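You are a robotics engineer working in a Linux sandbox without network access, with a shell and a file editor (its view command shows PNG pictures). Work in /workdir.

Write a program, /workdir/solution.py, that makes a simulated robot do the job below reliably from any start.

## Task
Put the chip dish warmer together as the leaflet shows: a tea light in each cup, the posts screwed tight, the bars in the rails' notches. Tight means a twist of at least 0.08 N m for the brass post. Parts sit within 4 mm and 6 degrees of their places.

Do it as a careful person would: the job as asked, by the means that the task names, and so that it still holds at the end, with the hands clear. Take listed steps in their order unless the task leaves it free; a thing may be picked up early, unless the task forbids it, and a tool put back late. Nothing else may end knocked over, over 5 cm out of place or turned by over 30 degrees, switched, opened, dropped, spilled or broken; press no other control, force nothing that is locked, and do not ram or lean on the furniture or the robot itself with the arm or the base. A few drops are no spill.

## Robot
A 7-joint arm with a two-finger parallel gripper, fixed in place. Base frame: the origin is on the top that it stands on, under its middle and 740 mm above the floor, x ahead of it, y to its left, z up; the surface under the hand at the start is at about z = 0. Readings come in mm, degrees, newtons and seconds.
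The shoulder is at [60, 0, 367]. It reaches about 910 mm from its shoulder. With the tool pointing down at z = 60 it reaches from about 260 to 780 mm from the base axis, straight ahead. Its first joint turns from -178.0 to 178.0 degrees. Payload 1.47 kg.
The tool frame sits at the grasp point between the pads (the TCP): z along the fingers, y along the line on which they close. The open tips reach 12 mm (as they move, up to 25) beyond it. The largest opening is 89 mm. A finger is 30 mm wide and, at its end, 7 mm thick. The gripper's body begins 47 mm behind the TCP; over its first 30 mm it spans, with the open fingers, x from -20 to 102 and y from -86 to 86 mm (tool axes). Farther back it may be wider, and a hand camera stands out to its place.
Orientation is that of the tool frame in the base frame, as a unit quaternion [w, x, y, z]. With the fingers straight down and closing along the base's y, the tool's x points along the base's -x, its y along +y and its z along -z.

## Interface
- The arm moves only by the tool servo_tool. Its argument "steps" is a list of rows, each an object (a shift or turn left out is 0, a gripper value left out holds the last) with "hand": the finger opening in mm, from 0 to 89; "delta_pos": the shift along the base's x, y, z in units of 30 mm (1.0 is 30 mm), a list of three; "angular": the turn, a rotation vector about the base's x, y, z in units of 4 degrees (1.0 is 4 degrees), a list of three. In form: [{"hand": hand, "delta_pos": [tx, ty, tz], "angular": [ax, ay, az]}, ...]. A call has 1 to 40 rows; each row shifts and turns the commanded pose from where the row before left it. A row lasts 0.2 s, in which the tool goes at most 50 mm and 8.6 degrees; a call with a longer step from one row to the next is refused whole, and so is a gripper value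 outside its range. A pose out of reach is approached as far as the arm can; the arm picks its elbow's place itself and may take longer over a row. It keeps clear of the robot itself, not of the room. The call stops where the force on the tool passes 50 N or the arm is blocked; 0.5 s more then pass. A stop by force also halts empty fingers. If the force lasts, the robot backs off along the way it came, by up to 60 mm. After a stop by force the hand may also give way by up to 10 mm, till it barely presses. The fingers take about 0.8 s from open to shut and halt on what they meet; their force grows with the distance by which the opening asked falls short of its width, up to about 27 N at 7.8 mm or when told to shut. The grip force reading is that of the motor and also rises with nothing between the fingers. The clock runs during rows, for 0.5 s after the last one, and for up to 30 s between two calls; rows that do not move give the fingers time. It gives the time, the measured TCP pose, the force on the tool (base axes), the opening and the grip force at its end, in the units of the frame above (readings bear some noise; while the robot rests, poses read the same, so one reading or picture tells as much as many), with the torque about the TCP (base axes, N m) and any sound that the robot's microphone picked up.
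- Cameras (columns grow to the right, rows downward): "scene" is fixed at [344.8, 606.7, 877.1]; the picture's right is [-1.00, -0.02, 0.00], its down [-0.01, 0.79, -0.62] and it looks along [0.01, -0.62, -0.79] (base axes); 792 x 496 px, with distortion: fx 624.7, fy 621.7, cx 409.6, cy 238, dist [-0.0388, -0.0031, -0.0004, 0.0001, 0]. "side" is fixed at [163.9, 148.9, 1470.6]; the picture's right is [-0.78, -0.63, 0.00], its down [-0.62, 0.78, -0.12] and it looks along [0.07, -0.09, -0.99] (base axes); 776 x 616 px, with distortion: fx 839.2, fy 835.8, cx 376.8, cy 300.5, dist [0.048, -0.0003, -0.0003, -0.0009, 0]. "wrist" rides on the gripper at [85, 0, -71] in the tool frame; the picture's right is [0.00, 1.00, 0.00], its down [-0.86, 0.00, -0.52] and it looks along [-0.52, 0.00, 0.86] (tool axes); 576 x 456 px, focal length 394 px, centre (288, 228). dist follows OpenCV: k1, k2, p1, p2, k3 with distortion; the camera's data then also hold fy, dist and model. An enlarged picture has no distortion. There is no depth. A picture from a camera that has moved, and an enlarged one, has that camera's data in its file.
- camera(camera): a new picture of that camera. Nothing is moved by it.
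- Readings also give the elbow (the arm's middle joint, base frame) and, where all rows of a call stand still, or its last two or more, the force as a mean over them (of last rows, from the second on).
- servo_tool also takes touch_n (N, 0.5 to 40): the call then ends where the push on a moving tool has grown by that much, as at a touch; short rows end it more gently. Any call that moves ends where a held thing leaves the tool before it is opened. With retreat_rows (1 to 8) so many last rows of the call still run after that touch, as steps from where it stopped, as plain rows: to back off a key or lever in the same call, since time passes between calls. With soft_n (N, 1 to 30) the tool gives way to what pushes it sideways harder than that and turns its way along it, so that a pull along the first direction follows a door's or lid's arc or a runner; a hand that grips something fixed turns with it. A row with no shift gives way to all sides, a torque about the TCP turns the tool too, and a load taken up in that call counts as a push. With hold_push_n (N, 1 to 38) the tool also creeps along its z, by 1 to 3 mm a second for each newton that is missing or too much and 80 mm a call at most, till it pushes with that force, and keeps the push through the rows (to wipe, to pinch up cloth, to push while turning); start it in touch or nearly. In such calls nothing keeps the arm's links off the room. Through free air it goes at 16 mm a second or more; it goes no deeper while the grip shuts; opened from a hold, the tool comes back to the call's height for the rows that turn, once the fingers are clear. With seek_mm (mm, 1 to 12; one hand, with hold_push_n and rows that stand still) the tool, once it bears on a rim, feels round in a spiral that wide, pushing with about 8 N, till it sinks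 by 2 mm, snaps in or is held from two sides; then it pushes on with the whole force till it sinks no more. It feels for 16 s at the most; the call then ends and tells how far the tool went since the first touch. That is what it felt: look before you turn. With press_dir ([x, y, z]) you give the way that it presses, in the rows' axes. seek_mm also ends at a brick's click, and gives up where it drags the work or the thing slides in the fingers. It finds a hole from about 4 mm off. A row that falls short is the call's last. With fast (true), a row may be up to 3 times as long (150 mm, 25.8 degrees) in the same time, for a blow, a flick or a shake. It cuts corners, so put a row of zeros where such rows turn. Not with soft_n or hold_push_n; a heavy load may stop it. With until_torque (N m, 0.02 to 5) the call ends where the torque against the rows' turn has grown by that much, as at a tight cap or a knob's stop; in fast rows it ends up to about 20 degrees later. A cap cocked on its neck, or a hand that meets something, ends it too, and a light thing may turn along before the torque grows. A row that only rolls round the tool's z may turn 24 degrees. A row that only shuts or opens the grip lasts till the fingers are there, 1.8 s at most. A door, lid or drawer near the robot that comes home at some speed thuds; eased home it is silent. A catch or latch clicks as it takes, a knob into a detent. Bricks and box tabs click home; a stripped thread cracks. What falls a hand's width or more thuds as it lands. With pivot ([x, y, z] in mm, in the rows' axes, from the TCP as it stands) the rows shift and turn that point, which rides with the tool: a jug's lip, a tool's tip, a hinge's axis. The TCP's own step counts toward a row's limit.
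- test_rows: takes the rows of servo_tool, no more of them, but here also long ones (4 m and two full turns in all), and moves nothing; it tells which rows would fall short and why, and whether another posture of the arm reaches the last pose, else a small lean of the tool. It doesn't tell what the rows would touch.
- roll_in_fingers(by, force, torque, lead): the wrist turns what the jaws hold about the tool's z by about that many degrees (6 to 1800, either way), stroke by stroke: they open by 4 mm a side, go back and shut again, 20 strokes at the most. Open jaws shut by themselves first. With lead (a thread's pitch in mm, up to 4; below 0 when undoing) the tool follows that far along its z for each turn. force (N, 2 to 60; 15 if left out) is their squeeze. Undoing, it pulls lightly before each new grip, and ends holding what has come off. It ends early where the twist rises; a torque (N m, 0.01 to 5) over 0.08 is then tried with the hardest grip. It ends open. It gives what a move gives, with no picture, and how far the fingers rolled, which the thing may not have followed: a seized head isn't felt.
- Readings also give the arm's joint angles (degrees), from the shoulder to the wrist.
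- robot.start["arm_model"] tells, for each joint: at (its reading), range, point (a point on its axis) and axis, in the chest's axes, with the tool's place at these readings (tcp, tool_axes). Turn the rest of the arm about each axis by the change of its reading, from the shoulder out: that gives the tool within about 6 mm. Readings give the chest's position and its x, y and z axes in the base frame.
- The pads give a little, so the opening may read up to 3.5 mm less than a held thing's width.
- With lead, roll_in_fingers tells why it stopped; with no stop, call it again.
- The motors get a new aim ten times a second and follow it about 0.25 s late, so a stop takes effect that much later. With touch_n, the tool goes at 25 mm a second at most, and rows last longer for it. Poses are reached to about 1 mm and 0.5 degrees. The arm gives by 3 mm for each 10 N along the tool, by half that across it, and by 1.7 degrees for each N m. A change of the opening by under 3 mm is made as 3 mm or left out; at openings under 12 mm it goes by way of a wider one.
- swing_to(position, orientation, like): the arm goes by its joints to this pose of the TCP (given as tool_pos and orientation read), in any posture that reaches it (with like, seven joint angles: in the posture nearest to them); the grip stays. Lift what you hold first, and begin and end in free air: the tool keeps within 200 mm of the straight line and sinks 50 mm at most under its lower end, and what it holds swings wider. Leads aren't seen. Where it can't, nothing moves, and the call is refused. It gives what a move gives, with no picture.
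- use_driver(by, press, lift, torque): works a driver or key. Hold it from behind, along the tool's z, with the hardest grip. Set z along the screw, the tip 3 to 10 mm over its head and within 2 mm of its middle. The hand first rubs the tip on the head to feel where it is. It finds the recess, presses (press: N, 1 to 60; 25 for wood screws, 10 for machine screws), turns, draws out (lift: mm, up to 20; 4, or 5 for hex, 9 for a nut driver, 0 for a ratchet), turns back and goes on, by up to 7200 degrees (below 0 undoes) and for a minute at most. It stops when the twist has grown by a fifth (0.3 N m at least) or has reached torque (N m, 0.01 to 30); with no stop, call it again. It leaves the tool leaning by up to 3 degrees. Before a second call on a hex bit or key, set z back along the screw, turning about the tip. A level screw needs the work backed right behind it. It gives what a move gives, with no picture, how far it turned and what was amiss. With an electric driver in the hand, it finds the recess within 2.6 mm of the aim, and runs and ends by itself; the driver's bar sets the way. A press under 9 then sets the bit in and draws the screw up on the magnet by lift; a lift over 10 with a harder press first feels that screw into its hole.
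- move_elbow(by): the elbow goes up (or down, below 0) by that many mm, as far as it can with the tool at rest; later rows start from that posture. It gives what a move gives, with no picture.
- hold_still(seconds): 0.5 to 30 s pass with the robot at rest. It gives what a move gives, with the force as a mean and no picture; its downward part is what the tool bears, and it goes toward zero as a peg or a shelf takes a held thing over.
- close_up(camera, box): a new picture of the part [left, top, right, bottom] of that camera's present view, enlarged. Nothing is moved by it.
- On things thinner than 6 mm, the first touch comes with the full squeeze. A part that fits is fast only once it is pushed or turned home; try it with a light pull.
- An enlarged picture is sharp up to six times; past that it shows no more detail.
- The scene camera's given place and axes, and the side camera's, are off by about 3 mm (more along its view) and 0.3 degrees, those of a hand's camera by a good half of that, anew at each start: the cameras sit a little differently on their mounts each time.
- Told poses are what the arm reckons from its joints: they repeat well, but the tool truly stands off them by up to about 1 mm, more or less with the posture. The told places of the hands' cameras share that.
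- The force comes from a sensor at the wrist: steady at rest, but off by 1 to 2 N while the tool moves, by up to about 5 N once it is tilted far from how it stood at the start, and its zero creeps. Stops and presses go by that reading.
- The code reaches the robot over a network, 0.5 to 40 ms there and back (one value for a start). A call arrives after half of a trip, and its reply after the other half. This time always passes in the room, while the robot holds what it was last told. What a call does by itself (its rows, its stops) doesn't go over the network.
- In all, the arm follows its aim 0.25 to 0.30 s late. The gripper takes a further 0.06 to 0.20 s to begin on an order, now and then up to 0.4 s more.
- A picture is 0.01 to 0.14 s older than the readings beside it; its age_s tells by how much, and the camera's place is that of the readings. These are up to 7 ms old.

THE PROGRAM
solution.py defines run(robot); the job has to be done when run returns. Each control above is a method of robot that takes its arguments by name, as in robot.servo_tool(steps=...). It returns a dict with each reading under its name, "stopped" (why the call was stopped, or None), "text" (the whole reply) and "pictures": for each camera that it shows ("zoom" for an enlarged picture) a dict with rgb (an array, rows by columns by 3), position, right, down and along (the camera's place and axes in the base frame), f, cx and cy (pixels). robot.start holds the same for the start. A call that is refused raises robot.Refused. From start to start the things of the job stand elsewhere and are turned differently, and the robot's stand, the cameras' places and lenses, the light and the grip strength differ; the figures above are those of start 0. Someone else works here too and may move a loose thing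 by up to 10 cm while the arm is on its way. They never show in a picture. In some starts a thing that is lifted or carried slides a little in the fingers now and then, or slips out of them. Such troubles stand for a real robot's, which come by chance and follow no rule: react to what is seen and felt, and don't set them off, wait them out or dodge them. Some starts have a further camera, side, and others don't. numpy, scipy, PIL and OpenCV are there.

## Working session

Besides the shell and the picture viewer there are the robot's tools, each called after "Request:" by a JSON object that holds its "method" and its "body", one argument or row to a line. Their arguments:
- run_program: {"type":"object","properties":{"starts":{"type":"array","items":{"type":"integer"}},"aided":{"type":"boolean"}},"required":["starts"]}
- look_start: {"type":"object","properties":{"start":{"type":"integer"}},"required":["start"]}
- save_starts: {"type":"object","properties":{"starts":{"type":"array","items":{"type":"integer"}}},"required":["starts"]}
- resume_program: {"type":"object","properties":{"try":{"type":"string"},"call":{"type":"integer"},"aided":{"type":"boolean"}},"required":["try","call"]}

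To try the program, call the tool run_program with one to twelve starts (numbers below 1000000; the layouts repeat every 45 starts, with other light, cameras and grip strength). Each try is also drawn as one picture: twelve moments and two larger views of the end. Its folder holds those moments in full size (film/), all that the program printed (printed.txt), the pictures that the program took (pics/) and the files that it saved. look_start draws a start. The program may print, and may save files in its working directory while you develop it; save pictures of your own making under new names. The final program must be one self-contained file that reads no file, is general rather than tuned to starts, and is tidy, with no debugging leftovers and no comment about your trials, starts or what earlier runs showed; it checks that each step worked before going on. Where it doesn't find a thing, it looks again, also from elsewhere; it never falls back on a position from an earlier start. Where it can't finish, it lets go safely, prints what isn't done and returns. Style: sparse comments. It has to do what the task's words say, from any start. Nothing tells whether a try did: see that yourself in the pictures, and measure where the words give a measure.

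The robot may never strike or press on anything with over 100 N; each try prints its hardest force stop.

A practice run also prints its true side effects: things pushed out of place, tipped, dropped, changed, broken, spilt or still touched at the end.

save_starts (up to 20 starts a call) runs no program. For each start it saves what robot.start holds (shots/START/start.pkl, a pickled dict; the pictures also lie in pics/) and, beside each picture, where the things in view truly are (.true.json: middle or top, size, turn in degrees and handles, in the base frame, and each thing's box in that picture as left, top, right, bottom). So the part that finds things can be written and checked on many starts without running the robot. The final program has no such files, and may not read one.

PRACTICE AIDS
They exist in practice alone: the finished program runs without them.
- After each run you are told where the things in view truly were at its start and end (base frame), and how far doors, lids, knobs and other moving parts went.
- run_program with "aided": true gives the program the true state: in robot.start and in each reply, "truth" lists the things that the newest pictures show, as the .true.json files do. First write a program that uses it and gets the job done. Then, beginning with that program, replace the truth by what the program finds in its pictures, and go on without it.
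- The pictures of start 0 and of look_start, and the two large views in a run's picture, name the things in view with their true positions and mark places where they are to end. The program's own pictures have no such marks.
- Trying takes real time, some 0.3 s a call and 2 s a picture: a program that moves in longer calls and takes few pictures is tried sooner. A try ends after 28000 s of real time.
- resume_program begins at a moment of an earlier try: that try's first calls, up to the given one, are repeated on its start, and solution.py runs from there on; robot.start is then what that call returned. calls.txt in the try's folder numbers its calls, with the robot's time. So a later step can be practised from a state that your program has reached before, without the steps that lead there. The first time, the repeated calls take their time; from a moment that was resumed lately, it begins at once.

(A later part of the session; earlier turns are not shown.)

Request:
{"method": "run_program", "body": {
  "starts": [90000,90002,90003,90004,90006,90007,90009,90011,90013,90014,90015,90017]
}}

```text
start 90000: the program ran to its end; ended at 742 s after 370 calls; force stops 0; side effects: none; picture: runs/067_start90000/film.png
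truly, at the start (base frame, mm): candle cup middle [620.0, 124.0, 15.0], turned -32.0 degrees; tea light middle [545.0, 203.0, 16.0], turned 112.0 degrees; candle cup middle [513.0, 55.0, 17.0], turned -83.0 degrees; tea light middle [436.0, 100.0, 20.0], turned 110.0 degrees; candle cup middle [442.0, -94.0, 17.0], turned -171.0 degrees; tea light middle [611.0, 24.0, 20.0], turned -27.0 degrees; notched rail middle [168.0, -380.0, 18.0], turned -135.0 degrees; notched rail middle [122.0, -334.0, 18.0], turned -135.0 degrees; grid bar middle [99.0, -191.0, 18.0], turned -135.0 degrees; grid bar middle [59.0, -231.0, 18.0], turned -135.0 degrees; grid bar middle [20.0, -270.0, 18.0], turned -135.0 degrees; grid bar middle [-20.0, -310.0, 18.0], turned -135.0 degrees; brass post middle [442.0, 193.0, 21.0], turned -131.0 degrees; brass post middle [308.0, 181.0, 11.0], turned 149.0 degrees; brass post middle [350.0, 230.0, 11.0], turned 156.0 degrees; brass post middle [346.0, 114.0, 21.0], turned 80.0 degrees
truly, at the end (base frame, mm): candle cup middle [325.0, -56.0, 31.0], turned -9.0 degrees; tea light middle [325.0, -55.0, 38.0], turned 116.0 degrees; candle cup middle [298.0, -111.0, 31.0], turned -151.0 degrees; tea light middle [297.0, -111.0, 38.0], turned 94.0 degrees; candle cup middle [273.0, -164.0, 31.0], turned 163.0 degrees; tea light middle [272.0, -164.0, 38.0], turned -59.0 degrees; notched rail middle [247.0, -87.0, 82.0], turned -115.0 degrees; notched rail middle [349.0, -135.0, 82.0], turned -115.0 degrees; grid bar middle [330.0, -44.0, 90.0], turned -115.0 degrees; grid bar middle [266.0, -179.0, 90.0], turned -114.0 degrees; grid bar middle [288.0, -134.0, 90.0], turned -114.0 degrees; grid bar middle [309.0, -88.0, 90.0], turned -114.0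 degrees; brass post middle [395.0, -37.0, 57.0], turned -36.0 degrees; brass post middle [201.0, -185.0, 57.0], turned -34.0 degrees; brass post middle [303.0, -232.0, 57.0], turned 142.0 degrees; brass post middle [293.0, 11.0, 57.0], turned 8.0 degrees
Trying again: the cup is not where it was.
All assembled.

start 90002: the program ran to its end; ended at 770 s after 375 calls; force stops 0; side effects: none; picture: runs/067_start90002/film.png
truly, at the start (base frame, mm): candle cup middle [603.0, 66.0, 17.0], turned 48.0 degrees; tea light middle [542.0, 185.0, 20.0], turned -124.0 degrees; candle cup middle [562.0, 5.0, 17.0], turned -109.0 degrees; tea light middle [443.0, 117.0, 20.0], turned 61.0 degrees; candle cup middle [402.0, -137.0, 17.0], turned 179.0 degrees; tea light middle [410.0, 28.0, 20.0], turned -135.0 degrees; notched rail middle [168.0, -380.0, 18.0], turned -135.0 degrees; notched rail middle [122.0, -334.0, 18.0], turned -135.0 degrees; grid bar middle [99.0, -191.0, 18.0], turned -135.0 degrees; grid bar middle [59.0, -231.0, 18.0], turned -135.0 degrees; grid bar middle [20.0, -270.0, 18.0], turned -135.0 degrees; grid bar middle [-20.0, -310.0, 18.0], turned -135.0 degrees; brass post middle [535.0, 300.0, 11.0], turned 70.0 degrees; brass post middle [361.0, 237.0, 11.0], turned 175.0 degrees; brass post middle [353.0, 170.0, 21.0], turned 85.0 degrees; brass post middle [265.0, 159.0, 11.0], turned -149.0 degrees
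truly, at the end (base frame, mm): candle cup middle [273.0, -157.0, 31.0], turned 8.0 degrees; tea light middle [301.0, -104.0, 38.0], turned -178.0 degrees; candle cup middle [327.0, -50.0, 31.0], turned -106.0 degrees; tea light middle [273.0, -157.0, 38.0], turned 2.0 degrees; candle cup middle [301.0, -104.0, 31.0], turned 132.0 degrees; tea light middle [326.0, -49.0, 38.0], turned -129.0 degrees; notched rail middle [249.0, -80.0, 82.0], turned 64.0 degrees; notched rail middle [350.0, -129.0, 82.0], turned -116.0 degrees; grid bar middle [333.0, -38.0, 90.0], turned -116.0 degrees; grid bar middle [267.0, -173.0, 90.0], turned -116.0 degrees; grid bar middle [289.0, -127.0, 90.0], turned -115.0 degrees; grid bar middle [311.0, -82.0, 90.0], turned -116.0 degrees; brass post middle [298.0, 18.0, 57.0], turned 47.0 degrees; brass post middle [398.0, -32.0, 57.0], turned 146.0 degrees; brass post middle [304.0, -226.0, 57.0], turned -37.0 degrees; brass post middle [203.0, -177.0, 57.0], turned 137.0 degrees
Trying again: stopped in row 4: the held thing left the tool; the commanded pose is now the measured one.
All assembled.

start 90003: the program ran to its end; ended at 748 s after 361 calls; force stops 0; side effects: none; picture: runs/067_start90003/film.png
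truly, at the start (base frame, mm): candle cup middle [606.0, 79.0, 17.0], turned -168.0 degrees; tea light middle [549.0, 197.0, 17.0], turned 161.0 degrees; candle cup middle [551.0, -5.0, 17.0], turned 78.0 degrees; tea light middle [497.0, 98.0, 20.0], turned -90.0 degrees; candle cup middle [474.0, -85.0, 17.0], turned 71.0 degrees; tea light middle [420.0, 86.0, 20.0], turned 130.0 degrees; notched rail middle [168.0, -380.0, 18.0], turned -135.0 degrees; notched rail middle [122.0, -334.0, 18.0], turned -135.0 degrees; grid bar middle [99.0, -191.0, 18.0], turned -135.0 degrees; grid bar middle [59.0, -231.0, 18.0], turned -135.0 degrees; grid bar middle [20.0, -270.0, 18.0], turned -135.0 degrees; grid bar middle [-20.0, -310.0, 18.0], turned -135.0 degrees; brass post middle [389.0, 258.0, 11.0], turned 133.0 degrees; brass post middle [304.0, 83.0, 21.0], turned -51.0 degrees; brass post middle [444.0, 154.0, 21.0], turned -177.0 degrees; brass post middle [364.0, 192.0, 21.0], turned -84.0 degrees
truly, at the end (base frame, mm): candle cup middle [326.0, -55.0, 31.0], turned -159.0 degrees; tea light middle [326.0, -55.0, 38.0], turned 170.0 degrees; candle cup middle [272.0, -163.0, 31.0], turned 43.0 degrees; tea light middle [298.0, -111.0, 38.0], turned -87.0 degrees; candle cup middle [299.0, -110.0, 31.0], turned 106.0 degrees; tea light middle [271.0, -163.0, 38.0], turned 79.0 degrees; notched rail middle [249.0, -86.0, 82.0], turned -116.0 degrees; notched rail middle [348.0, -136.0, 82.0], turned -116.0 degrees; grid bar middle [332.0, -44.0, 90.0], turned -117.0 degrees; grid bar middle [265.0, -178.0, 90.0], turned -116.0 degrees; grid bar middle [287.0, -134.0, 90.0], turned -116.0 degrees; grid bar middle [310.0, -90.0, 90.0], turned -116.0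 degrees; brass post middle [301.0, -232.0, 57.0], turned 19.0 degrees; brass post middle [397.0, -38.0, 57.0], turned 145.0 degrees; brass post middle [296.0, 12.0, 57.0], turned 39.0 degrees; brass post middle [200.0, -182.0, 57.0], turned -87.0 degrees
All assembled.

start 90004: the program ran to its end; ended at 789 s after 402 calls; force stops 0; side effects: none; picture: runs/067_start90004/film.png
truly, at the start (base frame, mm): candle cup middle [629.0, 49.0, 17.0], turned 104.0 degrees; tea light middle [566.0, -18.0, 20.0], turned 54.0 degrees; candle cup middle [508.0, 39.0, 17.0], turned -63.0 degrees; tea light middle [554.0, 175.0, 20.0], turned -18.0 degrees; candle cup middle [496.0, -64.0, 17.0], turned 130.0 degrees; tea light middle [549.0, 90.0, 20.0], turned 142.0 degrees; notched rail middle [95.0, -437.0, 18.0], turned -132.0 degrees; notched rail middle [122.0, -334.0, 18.0], turned -135.0 degrees; grid bar middle [99.0, -191.0, 18.0], turned -135.0 degrees; grid bar middle [59.0, -231.0, 18.0], turned -135.0 degrees; grid bar middle [20.0, -270.0, 18.0], turned -135.0 degrees; grid bar middle [-20.0, -310.0, 18.0], turned -135.0 degrees; brass post middle [365.0, 251.0, 11.0], turned 14.0 degrees; brass post middle [385.0, 164.0, 21.0], turned -152.0 degrees; brass post middle [296.0, 178.0, 11.0], turned 56.0 degrees; brass post middle [341.0, 200.0, 11.0], turned 148.0 degrees
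truly, at the end (base frame, mm): candle cup middle [324.0, -56.0, 31.0], turned 115.0 degrees; tea light middle [323.0, -56.0, 38.0], turned 67.0 degrees; candle cup middle [272.0, -163.0, 31.0], turned -108.0 degrees; tea light middle [271.0, -163.0, 38.0], turned -77.0 degrees; candle cup middle [297.0, -109.0, 31.0], turned 38.0 degrees; tea light middle [296.0, -109.0, 38.0], turned 61.0 degrees; notched rail middle [348.0, -135.0, 82.0], turned -116.0 degrees; notched rail middle [246.0, -86.0, 82.0], turned -115.0 degrees; grid bar middle [330.0, -43.0, 90.0], turned -116.0 degrees; grid bar middle [264.0, -178.0, 90.0], turned -116.0 degrees; grid bar middle [286.0, -133.0, 90.0], turned -116.0 degrees; grid bar middle [307.0, -88.0, 90.0], turned -115.0 degrees; brass post middle [301.0, -232.0, 57.0], turned 107.0 degrees; brass post middle [395.0, -37.0, 57.0], turned -39.0 degrees; brass post middle [294.0, 11.0, 57.0], turned 133.0 degrees; brass post middle [200.0, -183.0, 57.0], turned -28.0 degrees
Trying again: the cup is not where it was.
All assembled.

start 90006: the program ran to its end; ended at 728 s after 343 calls; force stops 0; side effects: none; picture: runs/067_start90006/film.png
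truly, at the start (base frame, mm): candle cup middle [532.0, 118.0, 17.0], turned 53.0 degrees; tea light middle [636.0, 53.0, 20.0], turned 53.0 degrees; candle cup middle [527.0, 25.0, 17.0], turned -135.0 degrees; tea light middle [449.0, 98.0, 20.0], turned 90.0 degrees; candle cup middle [437.0, -103.0, 17.0], turned -128.0 degrees; tea light middle [410.0, 28.0, 20.0], turned -135.0 degrees; notched rail middle [168.0, -380.0, 18.0], turned -135.0 degrees; notched rail middle [122.0, -334.0, 18.0], turned -135.0 degrees; grid bar middle [99.0, -191.0, 18.0], turned -135.0 degrees; grid bar middle [59.0, -231.0, 18.0], turned -135.0 degrees; grid bar middle [20.0, -270.0, 18.0], turned -135.0 degrees; grid bar middle [-20.0, -310.0, 18.0], turned -135.0 degrees; brass post middle [497.0, 232.0, 21.0], turned -49.0 degrees; brass post middle [297.0, 157.0, 15.0], turned 6.0 degrees; brass post middle [377.0, 209.0, 21.0], turned -95.0 degrees; brass post middle [359.0, 114.0, 21.0], turned -35.0 degrees
truly, at the end (base frame, mm): candle cup middle [326.0, -51.0, 31.0], turned 47.0 degrees; tea light middle [276.0, -160.0, 38.0], turned 10.0 degrees; candle cup middle [276.0, -161.0, 31.0], turned 180.0 degrees; tea light middle [326.0, -52.0, 38.0], turned 53.0 degrees; candle cup middle [300.0, -107.0, 31.0], turned -171.0 degrees; tea light middle [300.0, -107.0, 38.0], turned -173.0 degrees; notched rail middle [250.0, -83.0, 82.0], turned -115.0 degrees; notched rail middle [351.0, -131.0, 82.0], turned -115.0 degrees; grid bar middle [332.0, -39.0, 90.0], turned -115.0 degrees; grid bar middle [269.0, -175.0, 90.0], turned -115.0 degrees; grid bar middle [290.0, -130.0, 90.0], turned -115.0 degrees; grid bar middle [311.0, -85.0, 90.0], turned -115.0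 degrees; brass post middle [306.0, -227.0, 57.0], turned 123.0 degrees; brass post middle [204.0, -180.0, 57.0], turned 81.0 degrees; brass post middle [397.0, -32.0, 57.0], turned -7.0 degrees; brass post middle [296.0, 16.0, 57.0], turned 160.0 degrees
All assembled.

start 90007: the program ran to its end; ended at 749 s after 372 calls; force stops 0; side effects: none; picture: runs/067_start90007/film.png
truly, at the start (base frame, mm): candle cup middle [465.0, 142.0, 17.0], turned 47.0 degrees; tea light middle [534.0, 176.0, 20.0], turned 61.0 degrees; candle cup middle [564.0, -23.0, 17.0], turned 10.0 degrees; tea light middle [623.0, 21.0, 17.0], turned 104.0 degrees; candle cup middle [462.0, -71.0, 17.0], turned 46.0 degrees; tea light middle [373.0, 54.0, 20.0], turned 43.0 degrees; notched rail middle [168.0, -380.0, 18.0], turned -135.0 degrees; notched rail middle [122.0, -334.0, 18.0], turned -135.0 degrees; grid bar middle [99.0, -191.0, 18.0], turned -135.0 degrees; grid bar middle [59.0, -231.0, 18.0], turned -135.0 degrees; grid bar middle [20.0, -270.0, 18.0], turned -135.0 degrees; grid bar middle [-20.0, -310.0, 18.0], turned -135.0 degrees; brass post middle [521.0, 263.0, 11.0], turned 88.0 degrees; brass post middle [407.0, 119.0, 21.0], turned -140.0 degrees; brass post middle [343.0, 203.0, 12.0], turned -136.0 degrees; brass post middle [293.0, 162.0, 11.0], turned 139.0 degrees
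truly, at the end (base frame, mm): candle cup middle [272.0, -165.0, 31.0], turned -15.0 degrees; tea light middle [271.0, -165.0, 38.0], turned 1.0 degrees; candle cup middle [297.0, -110.0, 31.0], turned -50.0 degrees; tea light middle [325.0, -58.0, 38.0], turned 52.0 degrees; candle cup middle [325.0, -58.0, 31.0], turned 73.0 degrees; tea light middle [297.0, -110.0, 38.0], turned -39.0 degrees; notched rail middle [246.0, -87.0, 82.0], turned -116.0 degrees; notched rail middle [347.0, -135.0, 82.0], turned -116.0 degrees; grid bar middle [329.0, -44.0, 90.0], turned -116.0 degrees; grid bar middle [264.0, -179.0, 90.0], turned -116.0 degrees; grid bar middle [286.0, -134.0, 90.0], turned -116.0 degrees; grid bar middle [307.0, -88.0, 90.0], turned -116.0 degrees; brass post middle [294.0, 10.0, 57.0], turned 18.0 degrees; brass post middle [395.0, -38.0, 57.0], turned -19.0 degrees; brass post middle [301.0, -233.0, 57.0], turned 131.0 degrees; brass post middle [200.0, -184.0, 57.0], turned 22.0 degrees
All assembled.

start 90009: the program ran to its end; ended at 746 s after 369 calls; force stops 0; side effects: none; picture: runs/067_start90009/film.png
truly, at the start (base frame, mm): candle cup middle [491.0, 49.0, 17.0], turned -72.0 degrees; tea light middle [583.0, -20.0, 17.0], turned 52.0 degrees; candle cup middle [394.0, 11.0, 17.0], turned 41.0 degrees; tea light middle [469.0, 115.0, 20.0], turned -132.0 degrees; candle cup middle [396.0, -150.0, 17.0], turned 64.0 degrees; tea light middle [501.0, 203.0, 20.0], turned 177.0 degrees; notched rail middle [128.0, -433.0, 18.0], turned -132.0 degrees; notched rail middle [122.0, -334.0, 18.0], turned -135.0 degrees; grid bar middle [99.0, -191.0, 18.0], turned -135.0 degrees; grid bar middle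 [59.0, -231.0, 18.0], turned -135.0 degrees; grid bar middle [20.0, -270.0, 18.0], turned -135.0 degrees; grid bar middle [-20.0, -310.0, 18.0], turned -135.0 degrees; brass post middle [447.0, 239.0, 21.0], turned -131.0 degrees; brass post middle [365.0, 88.0, 21.0], turned -176.0 degrees; brass post middle [378.0, 200.0, 21.0], turned 134.0 degrees; brass post middle [330.0, 144.0, 21.0], turned -67.0 degrees
truly, at the end (base frame, mm): candle cup middle [267.0, -169.0, 31.0], turned -113.0 degrees; tea light middle [318.0, -60.0, 38.0], turned 12.0 degrees; candle cup middle [318.0, -61.0, 31.0], turned 4.0 degrees; tea light middle [267.0, -169.0, 38.0], turned 173.0 degrees; candle cup middle [291.0, -115.0, 31.0], turned 101.0 degrees; tea light middle [291.0, -114.0, 38.0], turned 106.0 degrees; notched rail middle [343.0, -139.0, 82.0], turned -115.0 degrees; notched rail middle [241.0, -91.0, 82.0], turned -115.0 degrees; grid bar middle [323.0, -47.0, 90.0], turned -115.0 degrees; grid bar middle [260.0, -183.0, 90.0], turned -115.0 degrees; grid bar middle [281.0, -138.0, 90.0], turned -115.0 degrees; grid bar middle [302.0, -92.0, 90.0], turned -115.0 degrees; brass post middle [389.0, -41.0, 57.0], turned 141.0 degrees; brass post middle [287.0, 7.0, 57.0], turned 150.0 degrees; brass post middle [297.0, -236.0, 57.0], turned -79.0 degrees; brass post middle [196.0, -189.0, 57.0], turned -74.0 degrees
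All assembled.

start 90011: the program ran to its end; ended at 777 s after 386 calls; force stops 0; side effects: none; picture: runs/067_start90011/film.png
truly, at the start (base frame, mm): candle cup middle [621.0, 60.0, 17.0], turned 98.0 degrees; tea light middle [553.0, 123.0, 20.0], turned 50.0 degrees; candle cup middle [510.0, 193.0, 17.0], turned -8.0 degrees; tea light middle [444.0, 112.0, 20.0], turned 28.0 degrees; candle cup middle [456.0, -70.0, 17.0], turned 30.0 degrees; tea light middle [386.0, 20.0, 20.0], turned -59.0 degrees; notched rail middle [168.0, -380.0, 18.0], turned -135.0 degrees; notched rail middle [122.0, -334.0, 18.0], turned -135.0 degrees; grid bar middle [99.0, -191.0, 18.0], turned -135.0 degrees; grid bar middle [59.0, -231.0, 18.0], turned -135.0 degrees; grid bar middle [20.0, -270.0, 18.0], turned -135.0 degrees; grid bar middle [-20.0, -310.0, 18.0], turned -135.0 degrees; brass post middle [397.0, 307.0, 11.0], turned -46.0 degrees; brass post middle [318.0, 176.0, 13.0], turned -149.0 degrees; brass post middle [327.0, 132.0, 21.0], turned -134.0 degrees; brass post middle [372.0, 195.0, 21.0], turned -94.0 degrees
truly, at the end (base frame, mm): candle cup middle [323.0, -55.0, 31.0], turned 103.0 degrees; tea light middle [297.0, -110.0, 38.0], turned -12.0 degrees; candle cup middle [297.0, -110.0, 31.0], turned -16.0 degrees; tea light middle [271.0, -164.0, 38.0], turned -30.0 degrees; candle cup middle [271.0, -165.0, 31.0], turned 1.0 degrees; tea light middle [323.0, -55.0, 38.0], turned -114.0 degrees; notched rail middle [247.0, -86.0, 82.0], turned -116.0 degrees; notched rail middle [348.0, -135.0, 82.0], turned -116.0 degrees; grid bar middle [331.0, -42.0, 90.0], turned 64.0 degrees; grid bar middle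 [264.0, -177.0, 90.0], turned -116.0 degrees; grid bar middle [286.0, -132.0, 90.0], turned -116.0 degrees; grid bar middle [308.0, -88.0, 90.0], turned -116.0 degrees; brass post middle [395.0, -38.0, 57.0], turned -88.0 degrees; brass post middle [200.0, -182.0, 57.0], turned 108.0 degrees; brass post middle [295.0, 12.0, 57.0], turned -11.0 degrees; brass post middle [300.0, -232.0, 57.0], turned -87.0 degrees
Trying again: the grip missed the cup.
Trying again: stopped in row 1: the held thing left the tool; the commanded pose is now the measured one.
Trying again: stopped in row 5: the held thing left the tool; the commanded pose is now the measured one.
All assembled.

start 90013: the program ran to its end; ended at 750 s after 388 calls; force stops 0; side effects: none; picture: runs/067_start90013/film.png
truly, at the start (base frame, mm): candle cup middle [602.0, 115.0, 17.0], turned 63.0 degrees; tea light middle [539.0, 188.0, 20.0], turned -125.0 degrees; candle cup middle [520.0, 47.0, 17.0], turned -107.0 degrees; tea light middle [465.0, 133.0, 20.0], turned 162.0 degrees; candle cup middle [419.0, -116.0, 17.0], turned 59.0 degrees; tea light middle [410.0, 28.0, 20.0], turned -135.0 degrees; notched rail middle [168.0, -380.0, 18.0], turned -135.0 degrees; notched rail middle [122.0, -334.0, 18.0], turned -135.0 degrees; grid bar middle [99.0, -191.0, 18.0], turned -135.0 degrees; grid bar middle [59.0, -231.0, 18.0], turned -135.0 degrees; grid bar middle [20.0, -270.0, 18.0], turned -135.0 degrees; grid bar middle [-20.0, -310.0, 18.0], turned -135.0 degrees; brass post middle [492.0, 287.0, 11.0], turned 23.0 degrees; brass post middle [344.0, 87.0, 21.0], turned -172.0 degrees; brass post middle [356.0, 144.0, 21.0], turned -60.0 degrees; brass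 post middle [409.0, 117.0, 21.0], turned -169.0 degrees
truly, at the end (base frame, mm): candle cup middle [325.0, -58.0, 31.0], turned 74.0 degrees; tea light middle [299.0, -111.0, 38.0], turned 156.0 degrees; candle cup middle [274.0, -166.0, 31.0], turned -150.0 degrees; tea light middle [274.0, -166.0, 38.0], turned 110.0 degrees; candle cup middle [299.0, -112.0, 31.0], turned 13.0 degrees; tea light middle [324.0, -59.0, 38.0], turned -122.0 degrees; notched rail middle [248.0, -88.0, 82.0], turned -115.0 degrees; notched rail middle [350.0, -136.0, 82.0], turned -115.0 degrees; grid bar middle [332.0, -45.0, 90.0], turned -115.0 degrees; grid bar middle [268.0, -180.0, 90.0], turned -115.0 degrees; grid bar middle [290.0, -135.0, 90.0], turned -115.0 degrees; grid bar middle [311.0, -89.0, 90.0], turned -115.0 degrees; brass post middle [396.0, -39.0, 57.0], turned -27.0 degrees; brass post middle [304.0, -234.0, 57.0], turned 105.0 degrees; brass post middle [203.0, -187.0, 57.0], turned -38.0 degrees; brass post middle [294.0, 9.0, 57.0], turned 156.0 degrees
Trying again: the tea light is not where it was.
Trying again: the post won't tighten.
All assembled.

start 90014: the program ran to its end; ended at 782 s after 392 calls; force stops 0; side effects: none; picture: runs/067_start90014/film.png
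truly, at the start (base frame, mm): candle cup middle [625.0, 93.0, 17.0], turned 52.0 degrees; tea light middle [557.0, 187.0, 18.0], turned -72.0 degrees; candle cup middle [551.0, 1.0, 17.0], turned -1.0 degrees; tea light middle [453.0, 117.0, 20.0], turned 144.0 degrees; candle cup middle [405.0, -146.0, 17.0], turned -49.0 degrees; tea light middle [410.0, 28.0, 20.0], turned -135.0 degrees; notched rail middle [168.0, -380.0, 18.0], turned -135.0 degrees; notched rail middle [45.0, -423.0, 18.0], turned 53.0 degrees; grid bar middle [99.0, -191.0, 18.0], turned -135.0 degrees; grid bar middle [59.0, -231.0, 18.0], turned -135.0 degrees; grid bar middle [20.0, -270.0, 18.0], turned -135.0 degrees; grid bar middle [-20.0, -310.0, 18.0], turned -135.0 degrees; brass post middle [432.0, 243.0, 21.0], turned -32.0 degrees; brass post middle [307.0, 111.0, 21.0], turned -137.0 degrees; brass post middle [339.0, 51.0, 21.0], turned -110.0 degrees; brass post middle [364.0, 177.0, 21.0], turned -69.0 degrees
truly, at the end (base frame, mm): candle cup middle [297.0, -110.0, 31.0], turned -38.0 degrees; tea light middle [324.0, -57.0, 38.0], turned -176.0 degrees; candle cup middle [272.0, -163.0, 31.0], turned -34.0 degrees; tea light middle [272.0, -163.0, 38.0], turned 88.0 degrees; candle cup middle [324.0, -56.0, 31.0], turned 5.0 degrees; tea light middle [297.0, -110.0, 38.0], turned -140.0 degrees; notched rail middle [248.0, -87.0, 82.0], turned -116.0 degrees; notched rail middle [349.0, -134.0, 82.0], turned 65.0 degrees; grid bar middle [333.0, -43.0, 90.0], turned -115.0 degrees; grid bar middle [265.0, -178.0, 90.0], turned -115.0 degrees; grid bar middle [287.0, -132.0, 90.0], turned -115.0 degrees; grid bar middle [308.0, -87.0, 90.0], turned -115.0 degrees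; brass post middle [201.0, -182.0, 57.0], turned 27.0 degrees; brass post middle [295.0, 12.0, 57.0], turned -7.0 degrees; brass post middle [302.0, -231.0, 57.0], turned 95.0 degrees; brass post middle [396.0, -37.0, 57.0], turned 152.0 degrees
Trying again: the grip missed the tea light.
Trying again: stopped in row 10: the held thing left the tool; the commanded pose is now the measured one.
All assembled.

start 90015: the program ran to its end; ended at 751 s after 367 calls; force stops 0; side effects: none; picture: runs/067_start90015/film.png
truly, at the start (base frame, mm): candle cup middle [564.0, 107.0, 17.0], turned 98.0 degrees; tea light middle [515.0, 170.0, 20.0], turned 94.0 degrees; candle cup middle [527.0, 25.0, 17.0], turned -135.0 degrees; tea light middle [594.0, -9.0, 17.0], turned -114.0 degrees; candle cup middle [380.0, -139.0, 17.0], turned 48.0 degrees; tea light middle [669.0, 79.0, 16.0], turned 141.0 degrees; notched rail middle [168.0, -380.0, 18.0], turned -135.0 degrees; notched rail middle [122.0, -334.0, 18.0], turned -135.0 degrees; grid bar middle [99.0, -191.0, 18.0], turned -135.0 degrees; grid bar middle [59.0, -231.0, 18.0], turned -135.0 degrees; grid bar middle [20.0, -270.0, 18.0], turned -135.0 degrees; grid bar middle [-20.0, -310.0, 18.0], turned -135.0 degrees; brass post middle [377.0, 233.0, 11.0], turned 61.0 degrees; brass post middle [347.0, 60.0, 21.0], turned 45.0 degrees; brass post middle [244.0, 158.0, 11.0], turned -21.0 degrees; brass post middle [299.0, 177.0, 11.0], turned 161.0 degrees
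truly, at the end (base frame, mm): candle cup middle [300.0, -111.0, 31.0], turned 5.0 degrees; tea light middle [273.0, -164.0, 38.0], turned 43.0 degrees; candle cup middle [273.0, -164.0, 31.0], turned -176.0 degrees; tea light middle [301.0, -112.0, 38.0], turned -152.0 degrees; candle cup middle [326.0, -56.0, 31.0], turned 100.0 degrees; tea light middle [326.0, -56.0, 38.0], turned 178.0 degrees; notched rail middle [250.0, -87.0, 82.0], turned -116.0 degrees; notched rail middle [351.0, -136.0, 82.0], turned -116.0 degrees; grid bar middle [333.0, -43.0, 90.0], turned -115.0 degrees; grid bar middle [267.0, -179.0, 90.0], turned -115.0 degrees; grid bar middle [289.0, -134.0, 90.0], turned -115.0 degrees; grid bar middle [311.0, -88.0, 90.0], turned -115.0 degrees; brass post middle [202.0, -184.0, 57.0], turned 107.0 degrees; brass post middle [397.0, -38.0, 57.0], turned 118.0 degrees; brass post middle [303.0, -233.0, 57.0], turned 168.0 degrees; brass post middle [296.0, 11.0, 57.0], turned -27.0 degrees
All assembled.

start 90017: the program ran to its end; ended at 726 s after 350 calls; force stops 0; side effects: none; picture: runs/067_start90017/film.png
truly, at the start (base frame, mm): candle cup middle [597.0, 118.0, 17.0], turned -97.0 degrees; tea light middle [587.0, -18.0, 17.0], turned -149.0 degrees; candle cup middle [527.0, 25.0, 17.0], turned -135.0 degrees; tea light middle [486.0, 171.0, 20.0], turned -18.0 degrees; candle cup middle [470.0, -8.0, 17.0], turned 134.0 degrees; tea light middle [465.0, 91.0, 20.0], turned 176.0 degrees; notched rail middle [168.0, -380.0, 18.0], turned -135.0 degrees; notched rail middle [122.0, -334.0, 18.0], turned -135.0 degrees; grid bar middle [99.0, -191.0, 18.0], turned -135.0 degrees; grid bar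 middle [59.0, -231.0, 18.0], turned -135.0 degrees; grid bar middle [20.0, -270.0, 18.0], turned -135.0 degrees; grid bar middle [-37.0, -338.0, 18.0], turned -159.0 degrees; brass post middle [448.0, 243.0, 21.0], turned 151.0 degrees; brass post middle [427.0, 139.0, 21.0], turned -170.0 degrees; brass post middle [361.0, 79.0, 21.0], turned 151.0 degrees; brass post middle [271.0, 156.0, 11.0], turned -98.0 degrees
truly, at the end (base frame, mm): candle cup middle [297.0, -111.0, 31.0], turned -172.0 degrees; tea light middle [323.0, -56.0, 38.0], turned -148.0 degrees; candle cup middle [270.0, -165.0, 31.0], turned 179.0 degrees; tea light middle [270.0, -165.0, 38.0], turned -76.0 degrees; candle cup middle [323.0, -56.0, 31.0], turned 151.0 degrees; tea light middle [296.0, -111.0, 38.0], turned 142.0 degrees; notched rail middle [247.0, -86.0, 82.0], turned -116.0 degrees; notched rail middle [347.0, -134.0, 82.0], turned -116.0 degrees; grid bar middle [329.0, -42.0, 90.0], turned -116.0 degrees; grid bar middle [264.0, -177.0, 90.0], turned -116.0 degrees; grid bar middle [308.0, -87.0, 90.0], turned -116.0 degrees; grid bar middle [284.0, -131.0, 90.0], turned -116.0 degrees; brass post middle [199.0, -183.0, 57.0], turned 88.0 degrees; brass post middle [394.0, -38.0, 57.0], turned -24.0 degrees; brass post middle [293.0, 11.0, 57.0], turned 146.0 degrees; brass post middle [300.0, -232.0, 57.0], turned 94.0 degrees
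Trying again: stopped in row 8: the held thing left the tool; the commanded pose is now the measured one.
All assembled.
```

```bash
cd /workdir; md5sum solution.py
```

```text
88d0c65c2766b064608b325cc8e290a0  solution.py
```

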